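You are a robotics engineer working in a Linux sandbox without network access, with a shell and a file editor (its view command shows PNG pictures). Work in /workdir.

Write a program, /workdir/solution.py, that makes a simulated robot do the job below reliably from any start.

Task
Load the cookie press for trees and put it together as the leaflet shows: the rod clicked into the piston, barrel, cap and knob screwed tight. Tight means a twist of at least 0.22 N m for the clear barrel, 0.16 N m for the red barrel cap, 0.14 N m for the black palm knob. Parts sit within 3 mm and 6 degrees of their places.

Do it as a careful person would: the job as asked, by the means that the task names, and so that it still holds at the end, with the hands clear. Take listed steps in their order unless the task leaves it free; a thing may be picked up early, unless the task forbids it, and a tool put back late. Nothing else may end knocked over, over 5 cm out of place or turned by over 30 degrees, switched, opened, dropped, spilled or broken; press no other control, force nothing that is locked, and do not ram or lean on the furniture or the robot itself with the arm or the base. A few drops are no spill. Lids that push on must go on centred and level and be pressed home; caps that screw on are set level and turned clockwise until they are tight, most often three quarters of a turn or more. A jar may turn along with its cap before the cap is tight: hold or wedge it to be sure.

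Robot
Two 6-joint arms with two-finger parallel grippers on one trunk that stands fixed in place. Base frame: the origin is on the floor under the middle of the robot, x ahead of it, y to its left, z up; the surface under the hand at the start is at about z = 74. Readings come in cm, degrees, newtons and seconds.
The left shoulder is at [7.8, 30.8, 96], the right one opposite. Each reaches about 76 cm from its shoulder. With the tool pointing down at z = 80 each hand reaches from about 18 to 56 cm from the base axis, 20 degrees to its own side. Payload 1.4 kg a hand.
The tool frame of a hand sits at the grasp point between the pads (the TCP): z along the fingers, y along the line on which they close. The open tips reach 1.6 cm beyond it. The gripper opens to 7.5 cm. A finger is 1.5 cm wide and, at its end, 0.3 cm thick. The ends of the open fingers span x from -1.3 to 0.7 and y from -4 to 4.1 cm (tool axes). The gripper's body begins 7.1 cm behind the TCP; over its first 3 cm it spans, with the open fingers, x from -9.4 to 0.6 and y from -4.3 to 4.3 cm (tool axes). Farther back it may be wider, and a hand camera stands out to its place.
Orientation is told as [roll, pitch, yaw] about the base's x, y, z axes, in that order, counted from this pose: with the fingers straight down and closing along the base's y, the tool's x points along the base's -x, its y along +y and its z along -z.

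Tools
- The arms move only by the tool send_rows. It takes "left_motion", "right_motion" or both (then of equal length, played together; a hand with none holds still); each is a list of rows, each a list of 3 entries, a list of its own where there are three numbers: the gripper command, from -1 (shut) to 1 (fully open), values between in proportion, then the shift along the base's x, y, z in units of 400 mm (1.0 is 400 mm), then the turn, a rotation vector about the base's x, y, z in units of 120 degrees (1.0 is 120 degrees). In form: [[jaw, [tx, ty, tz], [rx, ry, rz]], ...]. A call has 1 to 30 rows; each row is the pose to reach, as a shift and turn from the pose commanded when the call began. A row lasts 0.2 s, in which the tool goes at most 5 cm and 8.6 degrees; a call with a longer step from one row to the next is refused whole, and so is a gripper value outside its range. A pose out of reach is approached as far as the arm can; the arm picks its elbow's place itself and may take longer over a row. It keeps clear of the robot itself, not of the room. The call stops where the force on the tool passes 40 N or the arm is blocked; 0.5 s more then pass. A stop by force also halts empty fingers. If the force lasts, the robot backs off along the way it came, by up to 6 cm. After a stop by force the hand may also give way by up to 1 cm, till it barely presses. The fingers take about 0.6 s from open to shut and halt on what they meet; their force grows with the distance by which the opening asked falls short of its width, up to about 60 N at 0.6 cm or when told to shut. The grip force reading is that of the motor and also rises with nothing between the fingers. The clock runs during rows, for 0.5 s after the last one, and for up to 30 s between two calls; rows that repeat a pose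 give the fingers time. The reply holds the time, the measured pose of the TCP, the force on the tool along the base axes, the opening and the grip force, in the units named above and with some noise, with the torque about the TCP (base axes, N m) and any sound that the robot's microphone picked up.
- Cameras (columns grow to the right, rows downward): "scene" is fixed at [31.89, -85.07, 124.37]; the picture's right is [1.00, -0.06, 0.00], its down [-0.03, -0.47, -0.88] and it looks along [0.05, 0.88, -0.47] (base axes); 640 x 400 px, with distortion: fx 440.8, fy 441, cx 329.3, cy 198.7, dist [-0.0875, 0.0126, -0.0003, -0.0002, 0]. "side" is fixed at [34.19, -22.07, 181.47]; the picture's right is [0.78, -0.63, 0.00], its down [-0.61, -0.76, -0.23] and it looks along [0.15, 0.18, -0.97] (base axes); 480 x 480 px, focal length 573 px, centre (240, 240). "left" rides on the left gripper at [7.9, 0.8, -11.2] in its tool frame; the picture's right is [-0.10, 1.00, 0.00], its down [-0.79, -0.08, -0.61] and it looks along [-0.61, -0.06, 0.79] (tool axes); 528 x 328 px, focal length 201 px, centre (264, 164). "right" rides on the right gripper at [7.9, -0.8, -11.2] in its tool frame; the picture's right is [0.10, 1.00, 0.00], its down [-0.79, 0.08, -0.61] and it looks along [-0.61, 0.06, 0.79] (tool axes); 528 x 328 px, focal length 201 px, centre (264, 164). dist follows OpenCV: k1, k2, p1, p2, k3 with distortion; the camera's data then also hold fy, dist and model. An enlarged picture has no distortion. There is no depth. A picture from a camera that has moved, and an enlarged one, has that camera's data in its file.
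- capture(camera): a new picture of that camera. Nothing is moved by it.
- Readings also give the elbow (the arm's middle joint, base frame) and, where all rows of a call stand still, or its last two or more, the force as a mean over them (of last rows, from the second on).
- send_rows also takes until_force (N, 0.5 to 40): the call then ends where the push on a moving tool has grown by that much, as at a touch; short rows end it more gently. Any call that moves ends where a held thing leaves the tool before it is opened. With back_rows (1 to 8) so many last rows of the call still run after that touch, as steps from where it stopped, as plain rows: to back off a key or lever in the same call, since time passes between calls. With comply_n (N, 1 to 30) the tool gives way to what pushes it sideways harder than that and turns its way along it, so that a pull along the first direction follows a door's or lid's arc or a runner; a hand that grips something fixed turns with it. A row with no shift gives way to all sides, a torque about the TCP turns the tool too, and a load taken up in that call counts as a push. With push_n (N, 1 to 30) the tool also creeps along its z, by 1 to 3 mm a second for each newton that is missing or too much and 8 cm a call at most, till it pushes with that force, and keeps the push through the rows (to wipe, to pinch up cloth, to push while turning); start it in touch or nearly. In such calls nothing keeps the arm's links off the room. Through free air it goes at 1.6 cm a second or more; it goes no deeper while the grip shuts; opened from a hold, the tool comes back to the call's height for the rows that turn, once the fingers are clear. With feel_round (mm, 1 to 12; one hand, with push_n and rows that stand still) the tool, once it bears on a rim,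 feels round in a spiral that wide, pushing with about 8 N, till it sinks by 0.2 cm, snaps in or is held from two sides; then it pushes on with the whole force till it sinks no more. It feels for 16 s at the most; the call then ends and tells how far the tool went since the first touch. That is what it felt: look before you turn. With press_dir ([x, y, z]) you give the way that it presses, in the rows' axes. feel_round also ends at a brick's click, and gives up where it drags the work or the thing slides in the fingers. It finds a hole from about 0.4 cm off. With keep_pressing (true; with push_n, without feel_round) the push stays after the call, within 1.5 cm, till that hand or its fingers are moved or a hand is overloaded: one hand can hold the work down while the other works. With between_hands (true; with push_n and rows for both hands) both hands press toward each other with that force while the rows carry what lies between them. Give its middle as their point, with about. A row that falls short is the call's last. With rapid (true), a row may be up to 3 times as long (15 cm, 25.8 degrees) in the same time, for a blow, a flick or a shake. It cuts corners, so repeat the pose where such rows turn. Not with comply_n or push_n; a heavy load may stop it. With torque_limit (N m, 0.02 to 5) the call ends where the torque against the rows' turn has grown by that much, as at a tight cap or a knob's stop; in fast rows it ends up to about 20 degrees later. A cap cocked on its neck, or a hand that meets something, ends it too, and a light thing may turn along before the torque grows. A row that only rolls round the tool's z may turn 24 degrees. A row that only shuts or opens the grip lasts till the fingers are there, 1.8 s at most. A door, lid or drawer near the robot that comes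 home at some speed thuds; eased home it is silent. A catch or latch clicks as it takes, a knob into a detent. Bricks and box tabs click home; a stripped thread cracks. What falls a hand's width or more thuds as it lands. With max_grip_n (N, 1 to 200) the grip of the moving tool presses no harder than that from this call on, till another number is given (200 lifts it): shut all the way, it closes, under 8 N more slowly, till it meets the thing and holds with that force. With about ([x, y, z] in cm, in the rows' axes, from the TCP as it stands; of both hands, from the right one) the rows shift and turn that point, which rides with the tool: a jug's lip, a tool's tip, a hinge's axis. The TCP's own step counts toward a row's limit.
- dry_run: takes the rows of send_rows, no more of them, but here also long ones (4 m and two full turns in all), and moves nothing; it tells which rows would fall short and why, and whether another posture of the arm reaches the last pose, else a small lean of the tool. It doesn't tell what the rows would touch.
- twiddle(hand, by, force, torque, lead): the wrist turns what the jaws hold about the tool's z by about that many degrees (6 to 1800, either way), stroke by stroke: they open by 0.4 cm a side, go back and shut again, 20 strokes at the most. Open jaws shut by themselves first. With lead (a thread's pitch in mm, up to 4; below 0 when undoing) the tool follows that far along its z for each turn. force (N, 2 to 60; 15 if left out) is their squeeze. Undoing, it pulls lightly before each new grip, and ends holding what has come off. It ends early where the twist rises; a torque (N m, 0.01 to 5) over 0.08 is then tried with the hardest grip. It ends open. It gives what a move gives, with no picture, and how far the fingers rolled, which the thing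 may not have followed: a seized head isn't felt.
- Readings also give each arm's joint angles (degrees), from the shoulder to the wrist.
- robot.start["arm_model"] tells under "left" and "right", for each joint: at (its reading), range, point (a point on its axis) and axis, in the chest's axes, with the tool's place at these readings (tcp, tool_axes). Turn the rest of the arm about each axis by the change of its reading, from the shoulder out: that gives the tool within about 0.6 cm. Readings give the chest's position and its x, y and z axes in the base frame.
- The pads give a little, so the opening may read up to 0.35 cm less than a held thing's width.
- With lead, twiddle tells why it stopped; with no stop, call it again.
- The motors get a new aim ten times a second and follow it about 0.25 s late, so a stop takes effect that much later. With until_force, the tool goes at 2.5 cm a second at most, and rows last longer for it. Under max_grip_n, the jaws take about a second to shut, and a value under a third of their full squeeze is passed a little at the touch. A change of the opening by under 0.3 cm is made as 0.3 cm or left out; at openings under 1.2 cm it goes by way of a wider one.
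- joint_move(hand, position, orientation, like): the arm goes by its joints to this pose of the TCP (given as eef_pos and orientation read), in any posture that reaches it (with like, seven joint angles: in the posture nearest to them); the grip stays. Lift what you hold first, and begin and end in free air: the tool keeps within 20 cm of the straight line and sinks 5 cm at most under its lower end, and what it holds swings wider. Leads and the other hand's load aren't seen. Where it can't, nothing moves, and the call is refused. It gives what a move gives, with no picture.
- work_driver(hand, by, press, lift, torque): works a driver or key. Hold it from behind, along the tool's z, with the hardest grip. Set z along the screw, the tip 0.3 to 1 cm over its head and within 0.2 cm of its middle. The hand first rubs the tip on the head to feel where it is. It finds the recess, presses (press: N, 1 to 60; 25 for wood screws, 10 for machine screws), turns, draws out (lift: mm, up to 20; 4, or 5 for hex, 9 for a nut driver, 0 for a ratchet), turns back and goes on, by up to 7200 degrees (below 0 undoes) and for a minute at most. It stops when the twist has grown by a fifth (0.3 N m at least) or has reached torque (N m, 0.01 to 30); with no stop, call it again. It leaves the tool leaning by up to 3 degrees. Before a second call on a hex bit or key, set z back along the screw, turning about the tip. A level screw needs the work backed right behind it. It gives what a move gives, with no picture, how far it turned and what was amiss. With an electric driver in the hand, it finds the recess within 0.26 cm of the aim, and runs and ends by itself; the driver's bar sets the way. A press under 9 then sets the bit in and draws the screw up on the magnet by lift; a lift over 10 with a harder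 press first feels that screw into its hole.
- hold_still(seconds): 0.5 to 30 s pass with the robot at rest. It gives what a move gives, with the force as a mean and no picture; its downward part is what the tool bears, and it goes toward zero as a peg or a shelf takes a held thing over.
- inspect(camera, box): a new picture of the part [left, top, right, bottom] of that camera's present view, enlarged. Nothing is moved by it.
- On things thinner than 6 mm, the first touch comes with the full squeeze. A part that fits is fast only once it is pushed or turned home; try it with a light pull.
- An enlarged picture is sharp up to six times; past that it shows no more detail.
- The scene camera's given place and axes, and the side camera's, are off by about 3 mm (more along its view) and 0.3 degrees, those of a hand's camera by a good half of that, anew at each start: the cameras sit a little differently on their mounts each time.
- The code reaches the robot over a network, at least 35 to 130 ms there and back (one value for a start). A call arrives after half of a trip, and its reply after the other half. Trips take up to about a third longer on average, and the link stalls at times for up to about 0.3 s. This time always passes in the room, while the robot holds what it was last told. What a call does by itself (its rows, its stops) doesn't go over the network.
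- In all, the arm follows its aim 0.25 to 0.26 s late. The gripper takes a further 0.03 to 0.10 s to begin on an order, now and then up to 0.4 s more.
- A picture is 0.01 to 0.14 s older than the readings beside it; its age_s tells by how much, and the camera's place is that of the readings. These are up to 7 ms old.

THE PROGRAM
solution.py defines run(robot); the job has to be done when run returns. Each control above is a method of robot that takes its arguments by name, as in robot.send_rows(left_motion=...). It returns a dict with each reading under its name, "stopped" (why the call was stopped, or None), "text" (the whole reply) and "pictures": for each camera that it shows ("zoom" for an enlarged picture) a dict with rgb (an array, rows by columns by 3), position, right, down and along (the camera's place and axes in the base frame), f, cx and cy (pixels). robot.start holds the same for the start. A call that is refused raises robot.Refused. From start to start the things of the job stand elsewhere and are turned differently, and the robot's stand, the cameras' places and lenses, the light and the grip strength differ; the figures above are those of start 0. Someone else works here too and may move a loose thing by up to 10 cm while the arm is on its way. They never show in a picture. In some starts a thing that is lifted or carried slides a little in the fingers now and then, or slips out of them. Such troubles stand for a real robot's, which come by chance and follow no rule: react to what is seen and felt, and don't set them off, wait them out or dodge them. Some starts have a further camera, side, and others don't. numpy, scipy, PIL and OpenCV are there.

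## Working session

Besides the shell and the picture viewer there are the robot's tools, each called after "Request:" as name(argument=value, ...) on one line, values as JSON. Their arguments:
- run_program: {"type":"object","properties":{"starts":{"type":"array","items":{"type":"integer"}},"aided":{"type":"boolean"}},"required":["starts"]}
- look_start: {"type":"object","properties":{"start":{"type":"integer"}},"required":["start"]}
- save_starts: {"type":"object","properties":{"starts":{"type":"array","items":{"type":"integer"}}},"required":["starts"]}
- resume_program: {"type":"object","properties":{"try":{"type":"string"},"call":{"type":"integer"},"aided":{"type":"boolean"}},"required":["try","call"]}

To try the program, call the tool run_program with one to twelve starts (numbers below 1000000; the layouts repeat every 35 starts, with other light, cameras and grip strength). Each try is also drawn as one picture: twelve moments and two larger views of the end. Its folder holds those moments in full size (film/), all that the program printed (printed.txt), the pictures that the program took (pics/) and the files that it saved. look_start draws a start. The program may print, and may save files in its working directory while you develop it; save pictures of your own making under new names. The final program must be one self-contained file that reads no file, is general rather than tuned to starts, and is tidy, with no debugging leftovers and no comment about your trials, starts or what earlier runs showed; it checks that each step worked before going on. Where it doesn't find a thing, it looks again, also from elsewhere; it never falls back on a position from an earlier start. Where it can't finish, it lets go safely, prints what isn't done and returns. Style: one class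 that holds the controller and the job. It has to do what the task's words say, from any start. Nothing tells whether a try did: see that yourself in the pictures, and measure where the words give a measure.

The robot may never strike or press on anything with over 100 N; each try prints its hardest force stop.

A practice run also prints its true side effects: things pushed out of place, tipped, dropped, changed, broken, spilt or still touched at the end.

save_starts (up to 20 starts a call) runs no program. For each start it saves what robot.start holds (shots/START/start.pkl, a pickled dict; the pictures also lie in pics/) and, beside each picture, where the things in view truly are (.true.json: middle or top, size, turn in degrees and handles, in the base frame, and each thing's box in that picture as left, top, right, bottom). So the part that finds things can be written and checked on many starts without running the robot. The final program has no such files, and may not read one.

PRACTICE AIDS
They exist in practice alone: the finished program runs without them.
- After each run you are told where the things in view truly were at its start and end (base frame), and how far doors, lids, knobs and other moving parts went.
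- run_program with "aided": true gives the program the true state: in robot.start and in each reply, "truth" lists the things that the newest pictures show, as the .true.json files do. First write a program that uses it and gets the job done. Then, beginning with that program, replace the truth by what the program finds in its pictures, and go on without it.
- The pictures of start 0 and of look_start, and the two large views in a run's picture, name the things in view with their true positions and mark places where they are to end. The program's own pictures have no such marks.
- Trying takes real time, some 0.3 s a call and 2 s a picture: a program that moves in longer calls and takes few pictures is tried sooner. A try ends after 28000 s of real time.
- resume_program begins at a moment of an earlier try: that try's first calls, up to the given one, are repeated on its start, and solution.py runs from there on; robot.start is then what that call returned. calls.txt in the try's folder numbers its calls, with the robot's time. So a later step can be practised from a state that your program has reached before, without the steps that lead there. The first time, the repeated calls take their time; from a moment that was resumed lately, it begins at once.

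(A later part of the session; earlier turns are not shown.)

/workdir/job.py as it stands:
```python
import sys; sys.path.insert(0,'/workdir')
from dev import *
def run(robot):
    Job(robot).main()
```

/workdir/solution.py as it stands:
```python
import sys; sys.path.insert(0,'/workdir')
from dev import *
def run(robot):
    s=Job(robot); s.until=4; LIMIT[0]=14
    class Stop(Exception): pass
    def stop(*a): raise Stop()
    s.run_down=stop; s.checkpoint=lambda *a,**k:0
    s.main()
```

```bash
cd /workdir && awk '/STEP 3/{f=1} f' runs/051_start12/log.txt | grep -v STALE | grep -E "barrel|^#|^[A-Z]" | tail -n +36 | cut -c1-190 | head -70; cat src/p5b_find.py
```

```text
#132 t188 send l n5 j-0.33 d[  0.13 -13.84  -1.17]  p [36.37, 10.02, 104.1] F [-1.0, 0.2, -0.1] T [0.0, -0.04, -0.03] w 2.51 g 0.1  
#135 t194 send l n8 j-0.33 d[ 5.6  25.37 -4.28]  p [41.95, 35.4, 99.74] F [-2.3, -0.2, 0.4] T [0.01, 0.03, 0.03] w 2.51 g 0.1  
#137 t199 send l n14 j-0.33 d[-10.05 -13.37  -1.81]  p [31.93, 21.87, 97.88] F [1.6, -1.1, -0.1] T [-0.03, -0.03, 0.04] w 2.51 g 0.0  
#141 t205 send l n14 j-0.33 d[-5.75 15.26  7.69]  p [26.16, 37.08, 105.66] F [-2.7, -2.3, -3.1] T [0.07, -0.02, 0.03] w 2.51 g 0.0  
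#142 t207 send r n6 j-0.33 d[ 0.59 12.2  -6.5 ]  p [27.28, -26.32, 99.76] F [0.6, 0.0, 1.0] T [0.02, 0.02, 0.0] w 2.51 g 0.0  
#146 t213 send r n6 j-0.33 d[9.12 1.98 6.06]  p [36.27, -24.3, 105.6] F [-2.6, -0.3, -2.8] T [-0.01, -0.04, 0.0] w 2.51 g 0.1  
#148 t217 send r n5 j-0.33 d[-0.23 14.05 -1.7 ]  p [35.95, -10.25, 104.13] F [-4.3, -2.7, -4.5] T [0.05, 0.01, 0.01] w 2.51 g 0.1  
#152 t222 send r n8 j-0.33 d[  6.16 -26.17  -4.47]  p [42.14, -36.65, 99.81] F [0.9, 1.3, 2.0] T [-0.02, 0.04, -0.06] w 2.51 g 0.1  
#154 t227 send r n14 j-0.33 d[-10.26  14.25  -2.12]  p [31.99, -22.17, 97.49] F [3.5, 0.5, 1.9] T [-0.01, 0.0, 0.03] w 2.51 g 0.0  
#156 t233 send r n14 j-0.33 d[ -5.8  -16.34   8.26]  p [26.15, -38.49, 105.65] F [0.7, 0.4, 0.0] T [-0.02, 0.01, 0.02] w 2.51 g 0.1  
#160 t241 send l n14 j-0.33 d[  5.72 -15.12  -7.74]  p [31.79, 22.15, 98.02] F [-2.5, 1.9, -1.7] T [0.02, -0.01, 0.01] w 2.51 g 0.0  
  @161 left  barrel sup 0.69 sur 3 m1.0 sh0.3 d[ 0.29 -2.14 -0.02] r[ 1.16  7.62 -0.19] barrel c[ 37.24 -18.15  75.89] tilt 97.6 true [77.2, -1.1, 76.6] tilt 90 yaw 18.0 0.05s
  @162 scene barrel sup 0.27 sur 4 m0.8 sh1.0 REJECT d[-0.21  0.39  0.24] r[-2.77  5.9  -9.2 ] barrel c[ 37.24 -18.14  75.89] tilt 97.6 true [77.2, -1.1, 76.6] tilt 90 yaw 18.0 0.10s
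  @163 scene barrel sup 0.09 sur 4 m0.9 sh1.0 REJECT d[ 0.51 -2.62 -1.84] r[-10.16   2.45  -2.07] barrel c[ 37.24 -18.14  75.89] tilt 97.6 true [77.2, -1.1, 76.6] tilt 90 yaw 18.0 0.11s
  @164 scene barrel sup 0.10 sur 4 m0.9 sh1.0 REJECT d[ 0.58 -2.59 -1.83] r[-9.47  1.58 -0.37] barrel c[ 37.24 -18.14  75.89] tilt 97.6 true [77.2, -1.1, 76.6] tilt 90 yaw 18.0 0.12s
FORGET barrel lose
FETCH barrel
  @168 left  barrel sup 0.70 sur 5 m1.0 sh0.3 d[ 0.28 -1.95  0.27] r[-6.4   7.71 -0.54] barrel c[ 37.23 -18.04  76.17] tilt 97.7 true [77.2, -1.1, 76.6] tilt 90 yaw 18.0 0.05s
TAKE barrel left merit 6.6 tool z [-0.61 -0.2  -0.77]
#169 t254 send l n2 j0.88 d[0. 0. 0.]  p [31.83, 22.05, 97.97] F [0.9, 0.0, 0.5] T [-0.01, 0.02, 0.0] w 7.02 g 0.1  
#170 t258 send l n18 j0.88 d[  3.32 -39.92 -15.87]  p [35.22, -17.92, 82.4] F [-0.5, 1.8, 1.3] T [-0.02, 0.01, 0.01] w 7.02 g 0.1  
  @171 left  barrel sup 0.09 sur 1 m1.0 sh0.9 REJECT d[0.11 0.97 0.66] r[-1.96  2.5  -3.39] barrel c[ 37.24 -18.    76.17] tilt 82.3 true [77.2, -1.1, 76.6] tilt 90 yaw 18.0 0.09s
  @172 left  barrel sup 0.07 sur 3 m1.0 sh0.9 REJECT d[0.25 0.82 0.59] r[-1.44  4.26 -5.39] barrel c[ 37.24 -18.    76.17] tilt 82.3 true [77.2, -1.1, 76.6] tilt 90 yaw 18.0 0.10s
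  @173 left  barrel sup 0.08 sur 3 m1.0 sh0.9 REJECT d[0.11 0.71 0.32] r[-0.17  6.02 -7.23] barrel c[ 37.24 -18.    76.17] tilt 82.3 true [77.2, -1.1, 76.6] tilt 90 yaw 18.0 0.10s
FORGET barrel lose
TROUBLE the barrel has been moved | take:1551 < take:95 < fetch:1733 < fetch:126 < insert:1836 < set_on_thread:2118 < screw_on:2159
#174 t261 send l n2 j0.88 d[0.07 0.15 0.36]  p [35.16, -17.5, 81.99] F [2.3, -9.1, -0.8] T [0.03, 0.0, 0.01] w 7.02 g 0.0  
#175 t264 send l n2 j1.00 d[0. 0. 0.]  p [35.05, -17.54, 81.94] F [0.3, -0.6, -0.5] T [0.0, -0.02, -0.03] w 7.51 g 0.0  
#176 t265 send r n2 j0.34 d[0. 0. 0.]  p [26.14, -38.48, 105.64] F [0.5, 0.0, 0.2] T [0.01, 0.03, 0.0] w 5.0 g 0.0  
#186 t280 send l n24 j1.00 d[-3.56 53.1  23.03]  p [31.76, 35.34, 105.49] F [2.3, 1.0, 1.6] T [-0.07, 0.07, -0.07] w 7.51 g 0.1  
#187 t282 send l n4 j1.00 d[-5.47  1.46  0.64]  p [26.26, 36.78, 106.06] F [0.1, -0.5, 0.3] T [0.02, 0.02, 0.01] w 7.51 g 0.1  
#191 t288 send l n6 j1.00 d[  0.62 -11.    -6.1 ]  p [26.72, 25.97, 100.04] F [-1.8, -0.4, -1.7] T [0.04, -0.02, 0.0] w 7.51 g 0.0  
#195 t294 send l n6 j1.00 d[ 9.33 -2.27  5.44]  p [36.08, 23.6, 105.4] F [-1.5, 0.8, -2.1] T [-0.04, -0.02, -0.04] w 7.51 g 0.2  
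#199 t298 send l n5 j1.00 d[  0.09 -13.56  -1.54]  p [36.05, 10.0, 103.96] F [-1.6, 1.3, -0.4] T [0.01, 0.04, -0.02] w 7.51 g 0.1  
#202 t303 send l n8 j1.00 d[ 5.9  25.42 -4.2 ]  p [42.0, 35.4, 99.83] F [3.9, -0.3, 2.6] T [0.06, 0.04, -0.02] w 7.51 g 0.0  
#206 t309 send l n14 j1.00 d[-10.16 -13.25  -1.83]  p [31.99, 22.32, 97.76] F [3.2, -1.4, 2.0] T [0.02, 0.0, -0.01] w 7.51 g 0.0  
#210 t316 send l n14 j1.00 d[-5.78 14.95  7.79]  p [26.16, 37.13, 105.75] F [1.4, 0.8, 2.0] T [-0.04, 0.05, -0.02] w 7.51 g 0.1  
#211 t318 send r n6 j0.34 d[ 0.96 12.08 -5.98]  p [27.09, -26.42, 99.78] F [0.5, -0.6, 0.1] T [0.0, -0.01, 0.01] w 5.0 g 0.1  
#215 t324 send r n6 j0.34 d[9.14 2.   6.13]  p [36.16, -24.5, 105.7] F [-0.7, -1.0, -1.8] T [0.04, 0.02, 0.0] w 5.0 g 0.1  
#217 t327 send r n5 j0.34 d[-0.13 14.2  -1.68]  p [35.95, -10.36, 104.32] F [-1.5, -1.4, -1.6] T [0.05, -0.01, 0.02] w 5.0 g 0.0  
#220 t332 send r n8 j0.34 d[  6.14 -26.22  -4.59]  p [42.26, -36.5, 99.69] F [0.9, 0.1, -0.4] T [0.0, 0.01, -0.04] w 5.0 g 0.1  
#222 t338 send r n14 j0.34 d[-10.41  13.98  -1.91]  p [32.04, -22.51, 97.59] F [3.2, 1.3, 1.2] T [0.01, 0.01, -0.04] w 5.0 g 0.1  
#224 t344 send r n14 j0.34 d[ -5.78 -16.08   8.24]  p [26.08, -38.59, 105.83] F [2.0, -0.9, 1.5] T [-0.03, -0.01, 0.01] w 5.0 g 0.1  
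#228 t351 send l n14 j1.00 d[  5.72 -15.04  -7.79]  p [31.81, 22.21, 97.99] F [-0.3, 0.1, -0.1] T [0.03, 0.0, 0.03] w 7.51 g 0.1  
#232 t358 send l n14 j1.00 d[10.26 13.16  1.79]  p [42.02, 35.14, 99.77] F [3.1, 0.5, 1.4] T [0.05, 0.08, -0.03] w 7.51 g 0.1  
#235 t362 send l n8 j1.00 d[ -5.87 -25.02   4.16]  p [36.33, 10.31, 103.63] F [-0.1, 0.0, -1.0] T [-0.05, 0.01, -0.03] w 7.51 g 0.1  
#239 t367 send l n5 j1.00 d[-0.26 13.47  1.87]  p [35.89, 23.79, 105.58] F [1.6, -0.4, 2.0] T [0.0, 0.07, 0.06] w 7.51 g 0.1  
CRASH Traceback (most recent call last):
END t367 calls 242

    # ---- finding things

    def gap_at(self, points, ignore=()):
        """How far each point is from the nearest thing."""
        return np.min([distance(bulk(SHAPES[name], self.pose(name)), points)
                       for name in self.parts() if name not in ignore] + [distance(TRUNK[0], points)], 0)

    def suppose(self, view, name, centre, R, slack):
        """Tracks a thing or its stack afresh, as showing in the picture where this place of its
        middle would. The slack tells how far it may be from resting level there."""
        shape, root = SHAPES[name], self.root(name)
        pose = centre - R[:, 2] * shape.height / 2, R
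        if root != name:
            p, R_root = compose(pose, compose(invert(self.pose(name)), self.pose(root)))
            pose = p, turn(turn_vector(R_root))
        self.add(root, None, pose, [6, 6, 0.03 + slack, 0.004 + slack / 4, 0.004 + slack / 4, 0.1])
        across = along(centre - view.pose[0])[:, :2].T
        rows = across @ (lever(R[:, 2] * shape.height / 2) @ self.relation(name, view.camera))[:3]
        self.correct(rows, np.zeros(2), np.eye(2) * (1 if shape.flat else 0.4) ** 2)

    def rating(self, view, name, guess):
        """How well a guess at a thing's place fits a picture."""
        self.suppose(view, name, *guess)
        fit = self.fit(view, name)
        self.forget(self.root(name))
        if fit is None or fit.match < 0.35 or fit.share < 0.6 and name == "rod" and guess[1][2, 2] < 0.5:
            return 0
        return fit.support - fit.surprise / 200 - 0.08 * min(guess[2], 1)

    def hints(self, name):
        """Where other things suggest that the middle of this one is, and how it is turned."""
        known, hints = self.parts(), []
        if name in FITS and name in self.last_seen and FITS[name].guide in self.stack("ring"):
            hints.append((self.on_axis(FITS[name].guide, FITS[name].seat + SHAPES[name].height / 2), np.eye(3)))
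        if name == "rod" and "holder" in known:
            hints.append((self.on_axis("holder", 6.1), np.eye(3)))
        for end in ("star", "heart") if name == "rack" and "disc" in known else ():
            if end in known:
                centre = np.r_[self.pose("disc")[0][:2], TABLE_Z + 0.3]
                x, y, _ = self.pose(end)[0] - centre
                hints.append((centre, turn(np.arctan2(y, x) * UP)))
        return hints

    def seek(self, view, name):
        """Searches a picture for a thing whose place is unknown, and takes a closer look."""
        shape, eye = SHAPES[name], self.pose(view.camera)[0]
        last = None if name in self.fallen else self.last_seen.get(self.root(name))
        hubs, reach = ([arm.foot for arm in self.arms.values()], 76) if last is None else ([last], 16)

        def usable(centres):
            away = np.min([np.hypot(*(centres - hub)[:, :2].T) for hub in hubs], 0)
            plausible = (away < reach) & (unit(eye - centres)[:, 2] > 0.15) | shape.flat
            return plausible & ~self.hidden(eye, centres, name) & (self.gap_at(centres) > shape.half.min() / 2)

        view.pose = self.pose(view.camera)
        if self.root(name) == name:
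            guesses = sightings(view, shape, rests(name, name in self.fallen), usable) + self.hints(name)
        else:
            height = self.height(name, self.root(name)) + shape.height / 2
            guesses = sightings(view, shape, [(height, np.eye(3))], usable)
        ratings = [self.rating(view, name, (*guess, 0)) for guess in guesses]
        for k in np.argsort(ratings)[:-3:-1]:
            if ratings[k] < 0.3:
                break
            centre, R = guesses[k]
            self.suppose(view, name, centre, R, 0.5)
            close = self.close_up(view.camera.split()[0], name) or view
            variants = [(centre, R, 0), (centre, R, 1)][:2 - shape.flat]
            if name in self.fallen and name in FITS and self.root(name) == name:
                variants += topplings(name, centre, R)
            scores = [self.rating(close, name, variant) for variant in variants]
            if max(scores) > 0.55:
                self.suppose(view, name, *variants[np.argmax(scores)])
                if self.measure(close, name):
                    self.unproven[self.root(name)] = eye
                    return
                self.forget(self.root(name))

    def verify(self, cameras, names, doubts=(0.05, 0.5, 2)):
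        """Measures a loose part or a stack with the first camera that shows it, casting further
        round if it has shifted. False if it is not there, None if it is out of sight."""
        results = []
        for doubt in doubts:
            slack = min(doubt, 0.5)
            self.loosen(self.bottom(names[0]), [doubt, doubt, slack / 5, slack / 30, slack / 30, slack / 10])
            for camera in cameras:
                results += [self.look(camera, name) for name in names]
                if True in results:
                    return True
                if False in results and doubt == doubts[0]:
                    break
            if False not in results:
                return None
        return False

    def mind_stub(self):
        """Looks at which end a rod that has fallen has its thread. True if it is the other one."""
        (p, R), shank, vote = self.pose("rod"), SHAPES["rod"].profile[2, 1], 0
        ends = p + np.outer([-1.2, 0, shank, shank + 1.2], R[:, 2])
        for camera in CAMERAS:
            view = self.frames[camera + " camera"].view
            view.pose = self.pose(camera + " camera")
            if (framed(view, ends) & ~self.hidden(view.pose[0], ends, "rod")).all() and abs(
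                    unit(p - view.pose[0]) @ R[:, 2]) < 0.8:
                view = self.snap(camera, window(view, project(view, ends), 12))
                vote += stub_contrast(view, ends[1], -R[:, 2]) - stub_contrast(view, ends[2], R[:, 2])
        if vote > 1:
            self.add("rod", None, (ends[2], R * [1, -1, -1]), [0.3, 0.3, 0.1, 0.02, 0.02, 0.03])
        return vote > 1

    def scan(self, camera):
        """Measures the things in a camera's view, and seeks those whose places are unknown."""
        view = self.snap(camera)
        roots = [name for name in self.parts() if self.root(name) == name != "rack"]
        for root in roots:
            self.loosen(root, [0.03, 0.03, 0, 0, 0, 0])
        fits = {name: self.fit(view, name) for root in roots for name in self.stack(root)}
        clearest = sorted(filter(fits.get, fits), key=lambda name: -fits[name].support * fits[name].share)
        seen = {name: self.measure(view, name) for name in clearest}
        gone = {root: self.pose(root) for root in roots
                if missed([seen.get(name) for name in self.stack(root)])
                and self.verify([camera], self.stack(root), (0.05, 0.5)) is False}
        for root in gone:
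            self.lose(root)
        for name in SHAPES:
            if name not in self.parts():
                self.seek(view, name)
        for root in gone.keys() - self.parts() - self.unproven.keys():
            self.add(root, None, gone[root], [0.2, 0.2, 0.05, 0.01, 0.01, 0.02])
        if camera in HANDS and list(seen.values()).count(True) > 1:
            view.pose = self.pose(view.camera)
            self.table |= framed(view, GRID) & tinted(sample(view.colours, project(view, GRID)), "table")

    def vantages(self, lookouts):
        """Moves the hands from one lookout to the next, and yields each camera as it is ready."""
        for hand in HANDS:
            self.park(hand)
        yield "scene"
        for hand in HANDS:
            for lookout in lookouts:
                goal = station(hand, *lookout)
                if self.clearance(hand, joint_readings(self.arms[hand], *goal)[0][None], self.carried(hand)) > 2:
                    self.travel(hand, goal)
                    yield hand
            self.park(hand)

    def find(self, name):
        """Looks for a thing until its place is known: from where the cameras are, then from elsewhere."""
        if name in self.parts():
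            return
        for cameras in (CAMERAS, self.vantages(LOOKOUTS), self.vantages(LOOKOUTS[::-1])):
            for camera in cameras:
                self.scan(camera)
                if name in self.parts():
                    return
            self.fallen.add(name)
        raise Trouble(f"the {name} is nowhere to be seen")

    def free_spots(self, name, count):
        """Some places on the table, the best first, with room to set a part down and take it again."""
        rest = self.stack(name)
        own = np.min([distance(bulk(SHAPES[part], self.pose(part)), GRID) for part in rest], 0) < 2
        inland = ndimage.distance_transform_edt(ndimage.binary_closing(self.table | own, np.ones((2, 2))))
        room = np.minimum(self.gap_at(GRID + UP, rest), self.gap_at(GRID + 7 * UP, rest) - 2)
        near, far = np.sort([np.linalg.norm((GRID - arm.foot)[..., :2], axis=2)
                             for arm in self.arms.values()], 0)
        stretch = (np.maximum(near - 37, 0) + np.maximum(far - 43, 0) + far / 10
                   + 2 * np.maximum(29 - GRID[..., 0], 0))
        merit = np.minimum(room, 9) + np.minimum(inland, 7) - 0.7 * stretch
        merit[(inland < SHAPES[name].radius + 1.5) | (room < SHAPES[name].radius + 1.5)] = -np.inf
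        spots = []
        while len(spots) < count and merit.max() > -np.inf:
            spots.append(GRID.reshape(-1, 3)[merit.argmax()])
            merit[np.linalg.norm(GRID - spots[-1], axis=2) < 5] = -np.inf
        return spots
```

View /workdir/runs/051_start12/film.png

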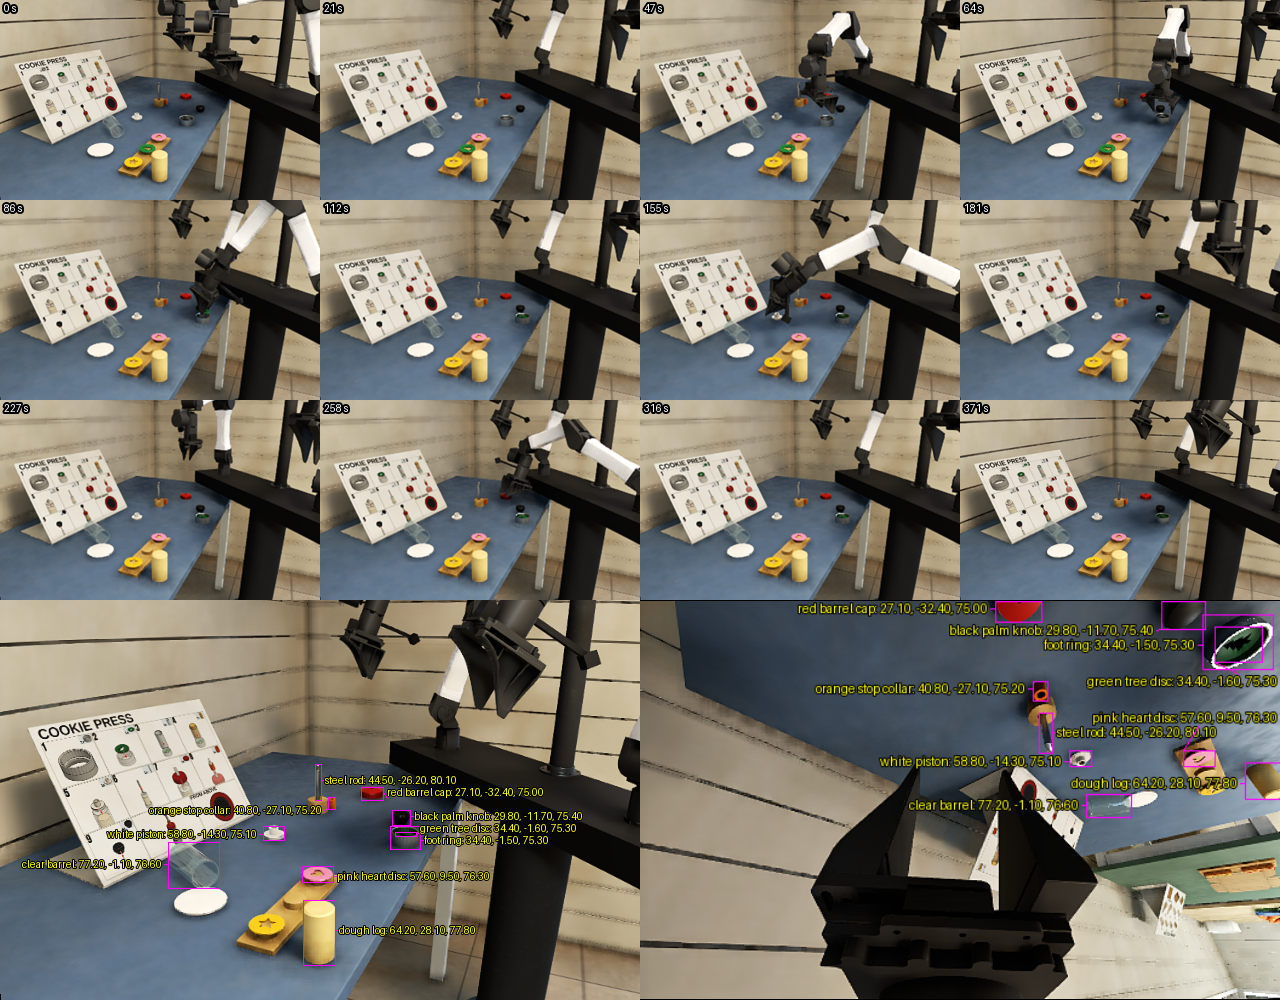

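```bash
cd /workdir && rm -rf src_051 && cp -r src src_051 && cp job.py solution.py
```

```text
(no output)
```

Request:
run_program(starts=[50,51,52,53,54,55,56,57])

```text
start 50: the program ran to its end; ended at 1198 s after 879 calls; force stops 0; side effects: none; picture: runs/052_start50/film.png
truly, at the start (base frame, cm): foot ring middle [51.3, -4.4, 75.3], turned 176.0 degrees; green tree disc middle [28.6, 21.4, 76.3], turned -88.0 degrees; dough log middle [56.9, 9.3, 77.8], turned 40.0 degrees; white piston middle [39.8, 10.6, 75.1], turned 100.0 degrees; orange stop collar middle [36.9, -32.2, 75.2], turned 62.0 degrees; clear barrel middle [35.7, -9.2, 76.6], turned -119.0 degrees; steel rod middle [45.0, -22.0, 80.1], turned -90.0 degrees; red barrel cap middle [38.7, -23.6, 75.0], turned -29.0 degrees; black palm knob middle [24.0, -3.9, 75.4], turned 177.0 degrees; pink heart disc middle [29.0, 12.5, 76.3], turned -90.0 degrees; yellow star disc middle [29.0, 29.5, 76.3], turned -90.0 degrees; white coaster middle [44.0, 25.0, 74.3], turned -90.0 degrees
truly, at the end (base frame, cm): foot ring middle [33.1, 1.3, 75.3], turned 148.0 degrees; green tree disc middle [33.2, 1.2, 75.3], turned -169.0 degrees; dough log middle [33.2, 1.2, 79.3], turned -16.0 degrees; white piston middle [33.1, 1.3, 84.2], turned 117.0 degrees; orange stop collar middle [33.1, 1.3, 87.6], turned 121.0 degrees; clear barrel middle [33.1, 1.3, 80.5], turned -66.0 degrees; steel rod middle [33.1, 1.3, 89.4], turned -82.0 degrees; red barrel cap middle [33.1, 1.3, 85.4], turned 105.0 degrees; black palm knob middle [33.1, 1.3, 95.2], turned -165.0 degrees; yellow star disc middle [29.0, 29.5, 76.3], turned -90.0 degrees; white coaster middle [44.0, 25.0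, 74.3], turned -90.0 degrees; pink heart disc middle [29.0, 12.5, 76.3], turned -90.0 degrees
Trouble with 'screw the barrel tight': the barrel is the wrong way up
Trouble with 'screw the barrel tight': the barrel slipped out of the left hand
The cookie press is ready.

start 51: the program ran to its end; ended at 1111 s after 849 calls; force stops 0; side effects: none; picture: runs/052_start51/film.png
truly, at the start (base frame, cm): foot ring middle [51.0, 14.8, 75.3], turned 49.0 degrees; green tree disc middle [34.0, 21.0, 76.3], turned -90.0 degrees; dough log middle [42.1, 9.9, 77.8], turned -158.0 degrees; white piston middle [39.8, -28.4, 75.1], turned -42.0 degrees; orange stop collar middle [32.1, -46.3, 75.2], turned -155.0 degrees; clear barrel middle [36.1, -5.9, 76.6], turned -68.0 degrees; steel rod middle [50.0, -22.0, 80.1], turned -90.0 degrees; red barrel cap middle [46.7, -11.0, 75.0], turned 43.0 degrees; black palm knob middle [34.6, -18.1, 75.4], turned -128.0 degrees; pink heart disc middle [34.0, 12.5, 76.3], turned -90.0 degrees; yellow star disc middle [34.0, 29.5, 76.3], turned -90.0 degrees; white coaster middle [49.0, 25.0, 74.3], turned -90.0 degrees; leaflet middle [67.8, 8.6, 87.3], turned -92.0 degrees
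truly, at the end (base frame, cm): foot ring middle [29.4, 5.7, 75.3], turned -126.0 degrees; green tree disc middle [29.3, 5.7, 75.3], turned 168.0 degrees; dough log middle [29.5, 5.8, 79.3], turned 128.0 degrees; white piston middle [29.4, 5.7, 84.2], turned -8.0 degrees; orange stop collar middle [29.4, 5.7, 87.6], turned -57.0 degrees; clear barrel middle [29.4, 5.7, 80.5], turned 40.0 degrees; steel rod middle [29.4, 5.7, 89.4], turned -61.0 degrees; red barrel cap middle [29.4, 5.7, 85.4], turned 100.0 degrees; black palm knob middle [29.4, 5.7, 95.2], turned -103.0 degrees; yellow star disc middle [34.0, 29.5, 76.3], turned -90.0 degrees; pink heart disc middle [34.0, 12.5, 76.3], turned -90.0 degrees; white coaster middle [49.0, 25.0, 74.3], turned -90.0 degrees
Trouble with 'screw the barrel tight': the barrel is the wrong way up
Trouble with 'screw the barrel tight': the barrel slipped out of the right hand
Trouble with 'load the dough': the dough slipped out of the left hand
Trouble with 'load the dough': the dough slipped out of the left hand
The cookie press is ready.

start 52: the program ran to its end; ended at 958 s after 713 calls; force stops 0; side effects: none; picture: runs/052_start52/film.png
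truly, at the start (base frame, cm): foot ring middle [32.1, -25.9, 75.3], turned 93.0 degrees; green tree disc middle [34.0, 31.0, 76.3], turned -90.0 degrees; dough log middle [44.2, 19.8, 77.8], turned 131.0 degrees; white piston middle [38.5, 4.9, 75.1], turned -62.0 degrees; orange stop collar middle [41.7, -12.0, 75.2], turned 115.0 degrees; clear barrel middle [59.4, 30.2, 76.6], turned 117.0 degrees; steel rod middle [50.0, -12.0, 80.1], turned -90.0 degrees; red barrel cap middle [27.5, 5.4, 75.0], turned 48.0 degrees; black palm knob middle [33.6, -9.5, 75.4], turned -134.0 degrees; yellow star disc middle [34.0, 39.5, 76.3], turned -90.0 degrees; pink heart disc middle [34.0, 22.5, 76.3], turned -90.0 degrees; white coaster middle [49.0, 35.0, 74.3], turned -90.0 degrees
truly, at the end (base frame, cm): foot ring middle [29.5, -3.9, 75.3], turned 104.0 degrees; green tree disc middle [29.5, -3.9, 75.3], turned 158.0 degrees; dough log middle [29.4, -4.1, 79.3], turned 74.0 degrees; white piston middle [29.5, -4.0, 84.2], turned -175.0 degrees; orange stop collar middle [29.5, -4.0, 87.6], turned 143.0 degrees; clear barrel middle [29.5, -3.9, 80.5], turned 34.0 degrees; steel rod middle [29.5, -4.0, 89.4], turned -107.0 degrees; red barrel cap middle [29.5, -3.9, 85.4], turned 83.0 degrees; black palm knob middle [29.5, -4.0, 95.2], turned -21.0 degrees; yellow star disc middle [34.0, 39.5, 76.3], turned -90.0 degrees; pink heart disc middle [34.0, 22.5, 76.3], turned -90.0 degrees; white coaster middle [49.0, 35.0, 74.3], turned -90.0 degrees
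The cookie press is ready.

start 53: the program ran to its end; ended at 450 s after 385 calls; force stops 0; side effects: none; picture: runs/052_start53/film.png
truly, at the start (base frame, cm): foot ring middle [44.1, 2.4, 75.3], turned -63.0 degrees; green tree disc middle [34.0, 21.0, 76.3], turned -90.0 degrees; dough log middle [53.1, 11.9, 77.8], turned 22.0 degrees; white piston middle [26.1, -6.3, 75.1], turned 80.0 degrees; orange stop collar middle [58.4, -14.2, 75.2], turned -103.0 degrees; clear barrel middle [48.2, -10.2, 76.6], turned 72.0 degrees; steel rod middle [50.0, -22.0, 80.1], turned -90.0 degrees; red barrel cap middle [29.8, -21.3, 75.0], turned -96.0 degrees; black palm knob middle [35.3, -31.0, 75.4], turned -84.0 degrees; pink heart disc middle [34.0, 12.5, 76.3], turned -90.0 degrees; yellow star disc middle [34.0, 29.5, 76.3], turned -90.0 degrees; white coaster middle [49.0, 25.0, 74.3], turned -90.0 degrees
truly, at the end (base frame, cm): foot ring middle [29.7, 2.0, 75.3], turned 163.0 degrees; green tree disc middle [29.6, 2.0, 75.3], turned -173.0 degrees; dough log middle [29.5, 1.8, 79.3], turned 0.0 degrees; white piston middle [23.4, 1.5, 75.1], turned 83.0 degrees; orange stop collar middle [58.4, -14.2, 75.2], turned -103.0 degrees; clear barrel middle [29.7, 2.0, 80.5], turned 68.0 degrees; steel rod middle [50.0, -22.0, 80.1], turned -90.0 degrees; red barrel cap middle [29.8, -21.3, 75.0], turned -96.0 degrees; black palm knob middle [35.3, -31.0, 75.4], turned -84.0 degrees; yellow star disc middle [34.0, 29.5, 76.3], turned -90.0 degrees; pink heart disc middle [34.0, 12.5, 76.3], turned -90.0 degrees; white coaster middle [49.0, 25.0, 74.3], turned -90.0 degrees
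Trouble with 'screw the barrel tight': the right arm finds no free way
Trouble with 'put the piston in': the piston has been moved
Trouble with 'put the piston in': no hand can take the piston
Trouble with 'put the piston in': no hand can take the piston
Trouble with 'put the piston in': no hand can take the piston
Trouble with 'put the piston in': no hand can take the piston
Trouble with 'put the piston in': no hand can take the piston
Trouble with 'put the piston in': no hand can take the piston
Trouble with 'put the piston in': no hand can take the piston
Not done: put the piston in; click the rod into the piston; screw the cap tight; slide the collar on; screw the knob tight

start 54: the program ran to its end; ended at 1094 s after 819 calls; force stops 0; side effects: none; picture: runs/052_start54/film.png
truly, at the start (base frame, cm): foot ring middle [41.9, 1.2, 75.3], turned 75.0 degrees; green tree disc middle [29.0, 36.0, 76.3], turned -90.0 degrees; dough log middle [32.7, 16.9, 77.8], turned -164.0 degrees; white piston middle [21.5, -1.2, 75.1], turned -137.0 degrees; orange stop collar middle [55.2, -5.9, 75.2], turned 140.0 degrees; clear barrel middle [50.5, 16.7, 76.6], turned 30.0 degrees; steel rod middle [45.0, -7.0, 80.1], turned -90.0 degrees; red barrel cap middle [22.5, -23.3, 75.0], turned 130.0 degrees; black palm knob middle [35.1, -17.2, 75.4], turned 34.0 degrees; pink heart disc middle [29.0, 27.5, 76.3], turned -90.0 degrees; yellow star disc middle [29.0, 44.5, 76.3], turned -90.0 degrees; white coaster middle [44.0, 40.0, 74.3], turned -90.0 degrees
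truly, at the end (base frame, cm): foot ring middle [32.2, 4.5, 75.3], turned -36.0 degrees; green tree disc middle [32.2, 4.5, 75.3], turned 160.0 degrees; dough log middle [32.3, 4.5, 79.3], turned 155.0 degrees; white piston middle [32.2, 4.4, 84.2], turned 173.0 degrees; orange stop collar middle [32.2, 4.5, 87.6], turned 168.0 degrees; clear barrel middle [32.2, 4.5, 80.5], turned -171.0 degrees; steel rod middle [32.2, 4.4, 89.4], turned -115.0 degrees; red barrel cap middle [32.2, 4.5, 85.4], turned 34.0 degrees; black palm knob middle [32.2, 4.5, 95.2], turned 23.0 degrees; yellow star disc middle [29.0, 44.5, 76.3], turned -90.0 degrees; pink heart disc middle [29.0, 27.5, 76.3], turned -90.0 degrees; white coaster middle [44.0, 40.0, 74.3], turned -90.0 degrees
Trouble with 'screw the barrel tight': the barrel is the wrong way up
The cookie press is ready.

start 55: the program ran to its end; ended at 1040 s after 764 calls; force stops 0; side effects: none; picture: runs/052_start55/film.png
truly, at the start (base frame, cm): foot ring middle [59.5, 11.5, 75.3], turned 35.0 degrees; green tree disc middle [34.0, 36.0, 76.3], turned -90.0 degrees; dough log middle [26.4, 39.1, 77.8], turned -76.0 degrees; white piston middle [48.4, 30.0, 75.1], turned 76.0 degrees; orange stop collar middle [37.6, -30.2, 75.2], turned -103.0 degrees; clear barrel middle [44.9, 15.9, 76.6], turned -166.0 degrees; steel rod middle [50.0, -7.0, 80.1], turned -90.0 degrees; red barrel cap middle [40.1, 6.3, 75.0], turned -118.0 degrees; black palm knob middle [44.6, -16.0, 75.4], turned 128.0 degrees; pink heart disc middle [34.0, 27.5, 76.3], turned -90.0 degrees; yellow star disc middle [34.0, 44.5, 76.3], turned -90.0 degrees; white coaster middle [49.0, 40.0, 74.3], turned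 -90.0 degrees
truly, at the end (base frame, cm): foot ring middle [28.4, -1.5, 75.3], turned -56.0 degrees; green tree disc middle [28.4, -1.6, 75.3], turned 149.0 degrees; dough log middle [28.4, -1.5, 79.3], turned 178.0 degrees; white piston middle [28.4, -1.5, 84.2], turned -5.0 degrees; orange stop collar middle [28.4, -1.5, 87.6], turned -50.0 degrees; clear barrel middle [28.4, -1.5, 80.5], turned 7.0 degrees; steel rod middle [28.4, -1.5, 89.4], turned -90.0 degrees; red barrel cap middle [28.4, -1.5, 85.4], turned 145.0 degrees; black palm knob middle [28.4, -1.5, 95.2], turned 135.0 degrees; yellow star disc middle [34.0, 44.5, 76.3], turned -90.0 degrees; pink heart disc middle [34.0, 27.5, 76.3], turned -90.0 degrees; white coaster middle [49.0, 40.0, 74.3], turned -90.0 degrees
Trouble with 'screw the barrel tight': the barrel is the wrong way up
The cookie press is ready.

start 56: the program ran to its end; ended at 1176 s after 858 calls; force stops 0; side effects: none; picture: runs/052_start56/film.png
truly, at the start (base frame, cm): foot ring middle [34.8, -23.4, 75.3], turned -135.0 degrees; green tree disc middle [63.5, 22.3, 76.3], turned -136.0 degrees; dough log middle [68.2, 2.0, 77.8], turned -30.0 degrees; white piston middle [32.8, -3.2, 75.1], turned 156.0 degrees; orange stop collar middle [40.9, 8.7, 75.2], turned 6.0 degrees; clear barrel middle [54.4, 24.9, 76.6], turned -97.0 degrees; steel rod middle [44.6, -19.1, 80.1], turned -135.0 degrees; red barrel cap middle [54.6, 6.8, 75.0], turned -54.0 degrees; black palm knob middle [51.2, -22.7, 75.4], turned 42.0 degrees; leaflet middle [66.3, -33.2, 87.3], turned -139.0 degrees; pink heart disc middle [57.6, 16.6, 76.3], turned -135.0 degrees
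truly, at the end (base frame, cm): foot ring middle [30.9, 6.6, 75.3], turned -106.0 degrees; green tree disc middle [30.8, 6.6, 75.3], turned 122.0 degrees; dough log middle [30.9, 6.6, 79.3], turned -21.0 degrees; white piston middle [30.9, 6.6, 84.2], turned 130.0 degrees; orange stop collar middle [30.9, 6.7, 87.6], turned -7.0 degrees; clear barrel middle [30.9, 6.6, 80.5], turned 42.0 degrees; steel rod middle [30.9, 6.6, 89.4], turned -128.0 degrees; red barrel cap middle [30.9, 6.6, 85.4], turned -95.0 degrees; black palm knob middle [30.9, 6.6, 95.2], turned 73.0 degrees
Trouble with 'screw the barrel tight': the barrel is the wrong way up
The cookie press is ready.

start 57: the program ran to its end; ended at 966 s after 724 calls; force stops 0; side effects: none; picture: runs/052_start57/film.png
truly, at the start (base frame, cm): foot ring middle [22.0, -3.3, 75.3], turned 173.0 degrees; green tree disc middle [29.4, 20.7, 76.3], turned -90.0 degrees; dough log middle [53.9, 20.6, 77.8], turned -19.0 degrees; white piston middle [55.7, -6.8, 75.1], turned 72.0 degrees; orange stop collar middle [45.9, -42.1, 75.2], turned 164.0 degrees; clear barrel middle [41.2, 6.3, 76.6], turned 162.0 degrees; steel rod middle [45.0, -22.0, 80.1], turned -90.0 degrees; red barrel cap middle [25.7, -25.3, 75.0], turned -117.0 degrees; black palm knob middle [38.6, -23.0, 75.4], turned -148.0 degrees; pink heart disc middle [29.0, 12.5, 76.3], turned -90.0 degrees; yellow star disc middle [29.0, 29.5, 76.3], turned -90.0 degrees; white coaster middle [44.0, 25.0, 74.3], turned -90.0 degrees
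truly, at the end (base frame, cm): foot ring middle [27.1, -4.2, 75.3], turned 26.0 degrees; green tree disc middle [27.1, -4.2, 75.3], turned 175.0 degrees; dough log middle [26.9, -4.2, 79.3], turned -92.0 degrees; white piston middle [27.0, -4.3, 84.2], turned 64.0 degrees; orange stop collar middle [27.0, -4.3, 87.6], turned -115.0 degrees; clear barrel middle [27.1, -4.2, 80.5], turned -169.0 degrees; steel rod middle [27.0, -4.3, 89.4], turned -87.0 degrees; red barrel cap middle [27.1, -4.2, 85.4], turned 9.0 degrees; black palm knob middle [27.0, -4.3, 95.2], turned -121.0 degrees; yellow star disc middle [29.0, 29.5, 76.3], turned -90.0 degrees; white coaster middle [44.0, 25.0, 74.3], turned -90.0 degrees; pink heart disc middle [29.0, 12.5, 76.3], turned -90.0 degrees
The cookie press is ready.
```

```bash
cd /workdir && ./ev 052 "" 230 14 | grep -v STALE | cut -c1-230; cat src/p5a_route.py
```

```text
== 052_start50
ENDS h 1.44 barrel c[30.97  1.79 80.49] tilt 0.7
TROUBLE the barrel is the wrong way up | mind_ends:2115 < mind_ends:113 < set_on_thread:2123 < screw_on:2159
FORGET barrel lose
TROUBLE the barrel slipped out of the left hand | mind_load:1135 < play:1104 < play:121 < follow:1149 < travel:1267 < bring:1597 < insert:1837 < set_on_thread:2118 < screw_on:2159
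ENDS h 2.07 barrel c[30.12  2.3  81.2 ] tilt 1.0
ENDS h 2.06 barrel c[30.18  2.42 81.15] tilt 0.6
ENDS h 1.94 barrel c[30.41  2.42 81.03] tilt 0.4
END t1198 calls 879
== 052_start51
FORGET leaflet lose
ENDS h 1.52 barrel c[28.8   2.91 80.63] tilt 0.8
TROUBLE the barrel is the wrong way up | mind_ends:2115 < mind_ends:113 < set_on_thread:2123 < screw_on:2159
FORGET barrel lose
TROUBLE the barrel slipped out of the right hand | mind_load:1135 < play:1104 < play:121 < follow:1149 < travel:1267 < bring:1597 < insert:1837 < set_on_thread:2118 < screw_on:2159
FORGET barrel lose
== 052_start52
ENDS h 2.52 barrel c[29.31 -3.4  81.57] tilt 0.7
ENDS h 2.19 barrel c[28.71 -3.22 81.27] tilt 2.5
ENDS h 2.03 barrel c[29.12 -3.38 81.08] tilt 1.0
END t958 calls 713
== 052_start53
ENDS h 2.31 barrel c[29.78  1.91 81.38] tilt 0.6
ENDS h 2.09 barrel c[29.72  2.09 81.16] tilt 0.6
ENDS h 1.91 barrel c[29.71  2.11 81.02] tilt 0.5
TROUBLE the right arm finds no free way | travel:1269 < steady:2043 < last_stroke:2093 < last_stroke:119 < screw_on:2172
FORGET knob lose
FORGET piston lose
TROUBLE the piston has been moved | take:1551 < take:95 < fetch:1733 < fetch:126 < insert:1836 < drop_in:1890
FORGET piston lose
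TROUBLE no hand can take the piston | roll_closer:1681 < fetch:1735 < fetch:126 < insert:1836 < drop_in:1890
FORGET piston lose
TROUBLE no hand can take the piston | roll_closer:1681 < fetch:1735 < fetch:126 < insert:1836 < drop_in:1890
FORGET piston lose
== 052_start54
ENDS h 1.53 barrel c[31.53  4.1  80.57] tilt 0.3
TROUBLE the barrel is the wrong way up | mind_ends:2115 < mind_ends:113 < set_on_thread:2123 < screw_on:2159
ENDS h 2.03 barrel c[31.82  3.66 81.08] tilt 0.9
ENDS h 2.08 barrel c[31.88  3.65 81.13] tilt 0.5
ENDS h 1.96 barrel c[31.95  3.59 81.02] tilt 0.3
END t1094 calls 819
== 052_start55
ENDS h 1.50 barrel c[29.03 -0.84 80.55] tilt 0.8
TROUBLE the barrel is the wrong way up | mind_ends:2115 < mind_ends:113 < set_on_thread:2123 < screw_on:2159
ENDS h 2.01 barrel c[28.76 -0.59 81.06] tilt 1.3
ENDS h 2.17 barrel c[28.88 -0.62 81.23] tilt 0.3
ENDS h 1.97 barrel c[28.81 -0.75 81.05] tilt 0.3
END t1040 calls 764
== 052_start56
ENDS h 1.48 barrel c[30.69  5.52 80.52] tilt 0.6
TROUBLE the barrel is the wrong way up | mind_ends:2115 < mind_ends:113 < set_on_thread:2123 < screw_on:2159
ENDS h 2.00 barrel c[30.18  5.91 81.07] tilt 0.2
ENDS h 2.07 barrel c[30.07  5.97 81.13] tilt 0.6
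ENDS h 1.97 barrel c[30.07  6.01 81.03] tilt 0.6
END t1176 calls 858
== 052_start57
ENDS h 2.17 barrel c[29.01 -2.89 81.21] tilt 1.0
ENDS h 2.06 barrel c[29.08 -2.85 81.11] tilt 0.5
ENDS h 1.94 barrel c[28.87 -3.05 81.  ] tilt 0.6
END t966 calls 724

    # ---- keeping clear

    def carried(self, hand, opening=None):
        """The spheres of a gripper and of what it holds, in the tool's frame."""
        back = invert(self.pose(hand))
        load = [body_spheres(SHAPES[name], compose(back, self.pose(name))) for name in self.stack(hand)]
        return np.vstack([hand_spheres(self.arms[hand].opening if opening is None else opening)] + load)

    def clearance(self, hand, path, carried, ignore=()):
        """The least gap that the arm leaves to its surroundings at each of these joint readings."""
        arm, other = self.arms[hand], self.arms[other_hand(hand)]
        (centres, radii), believed = arm_spheres(arm, path, carried), read_spheres(arm, path, carried)[0]
        gaps = [2 * (centres[..., 2] - radii - TABLE_Z).min(1)]
        gaps += [least_gaps(bulk(SHAPES[name], self.pose(name)), centres, radii) for name in self.parts()
                 if name not in ignore and self.root(name) != hand]
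        gaps += [least_gaps(solid, believed, radii) for solid in TRUNK]
        gaps += [least_gaps(solid, believed[:, :len(carried)], carried[:, 3]) for solid in PEDESTALS]
        if other_hand(hand) not in ignore:
            gaps.append(gaps_to(arm_spheres(other, other.angles[None], hand_spheres(other.opening)), centres, radii))
        return np.min(gaps, 0)

    def leeway(self, hand, angles, spare):
        """How far joint readings stay from the ends of their ranges and of the reach, in degrees."""
        low, high = self.arms[hand].limits.T
        return np.minimum(np.minimum(angles - low, high - angles).min(-1) / DEG, 6 * (spare - 0.4))

    def route(self, hand, goal):
        """The joint readings on a short way to the goal that keeps well clear of everything."""
        arm, start = self.arms[hand], self.pose(hand)
        low, high = arm.limits.T + [[3 * DEG], [-3 * DEG]]
        low[2] = 15 * DEG
        carried, end = self.carried(hand), self.line(hand, goal, goal, 1)[0]
        chosen = None
        for lift, inward in ((None, 0), (0, 0), (4, 0), (8, 0), (13, 0), (19, 0), (6, 8), (13, 8),
                             (20, 8), (13, 16), (24, 16)):
            stops = [arm.angles, end]
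            if lift is not None:
                height = max(start[0][2], goal[0][2]) + lift
                tops = [shifted(pose, (height - pose[0][2]) * UP
                                + inward * unit((arm.foot - pose[0]) * [1, 1, 0]))
                        for pose in (start, goal)]
                over = np.vstack([self.line(hand, start, tops[0], 4)[1:],
                                  self.line(hand, tops[1], goal, 4)[:-1]])
                stops[1:1] = np.clip(over, low, high)
            path = np.vstack([np.linspace(a, b, int(abs(b - a).max() / (2.5 * DEG)) + 1, endpoint=False)
                              for a, b in zip(stops, stops[1:])] + [end])
            gaps = self.clearance(hand, path, carried)
            gone = np.r_[0, np.cumsum(np.linalg.norm(np.diff(linkage(arm, path).p, axis=0), axis=1))]
            wanted = np.minimum(np.minimum(gaps[0] + gone / 4, gaps[-1] + (gone[-1] - gone) / 4), 3)
            lack = np.maximum(wanted - gaps, 0).max()
            cost = gone[-1] + 40 * lack + 1000 * (gaps.min() < min(0.5, gaps[0] - 0.1, gaps[-1] - 0.1))
            if chosen is None or cost < chosen[0]:
                chosen = cost, path
            if lack < 0.05:
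                break
        return chosen[1] if chosen[0] < 1000 else None

    def get_clear(self, hand):
        """Takes a hand that is hemmed in a little way towards where it has the most room."""
        start, ways = self.pose(hand), []
        for direction in filter(any, product((-1, 0, 1), repeat=3)):
            path = self.line(hand, start, shifted(start, 6 * unit(direction)), 7)
            gaps = self.clearance(hand, path, self.carried(hand))
            if gaps[0] < min(gaps.min() + 0.1, 1.5) and self.leeway(hand, path[-1], 9) > 0:
                ways.append(Record(merit=gaps.sum(), path=path))
        if ways:
            self.follow(hand, best(ways).path, 1.5)

    def travel(self, hand, goal):
        arm, path = self.arms[hand], self.route(hand, goal)
        if path is None or not self.follow(hand, path, 3.5 if arm.held else 4.7):
            self.get_clear(hand)
            raise Trouble(f"the {hand} arm finds no free way")
        if abs(arm.aim - arm.angles).max() > DEG:
            arm.aim = arm.angles

    def park(self, hand):
        """Takes an idle hand out of the way, to its own side."""
        home = station(hand, *HOME)
        if np.linalg.norm(self.pose(hand)[0] - home[0]) > 4:
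            self.travel(hand, home)

    def retreat(self, hand):
        """Backs a hand away from whatever is round its fingers."""
        p, R = self.pose(hand)
        if R[2, 2] > -0.6 and not self.arms[hand].held and self.gap_at(p) < 3 and p[2] > TABLE_Z + 5:
            return self.shift(hand, -min(7 - self.gap_at(p), 7) * R[:, 2])
        spheres = self.carried(hand)
        lowest = p[2] + (spheres[:, :3] @ R[2] - spheres[:, 3]).min()
        near = [bulk(SHAPES[name], self.pose(name)) for name in self.parts()
                if self.root(name) != hand and not SHAPES[name].flat]
        tops = [solid.centre[2] + solid.half[0] * np.hypot(*solid.axes[:2, 2]) + solid.half[1] * abs(solid.axes[2, 2])
                for solid in near if np.linalg.norm((solid.centre - p)[:2]) < 6]
        rise = max(tops + [TABLE_Z + 2]) + 2 - lowest
        return rise < 0.5 or self.shift(hand, rise * UP)
```

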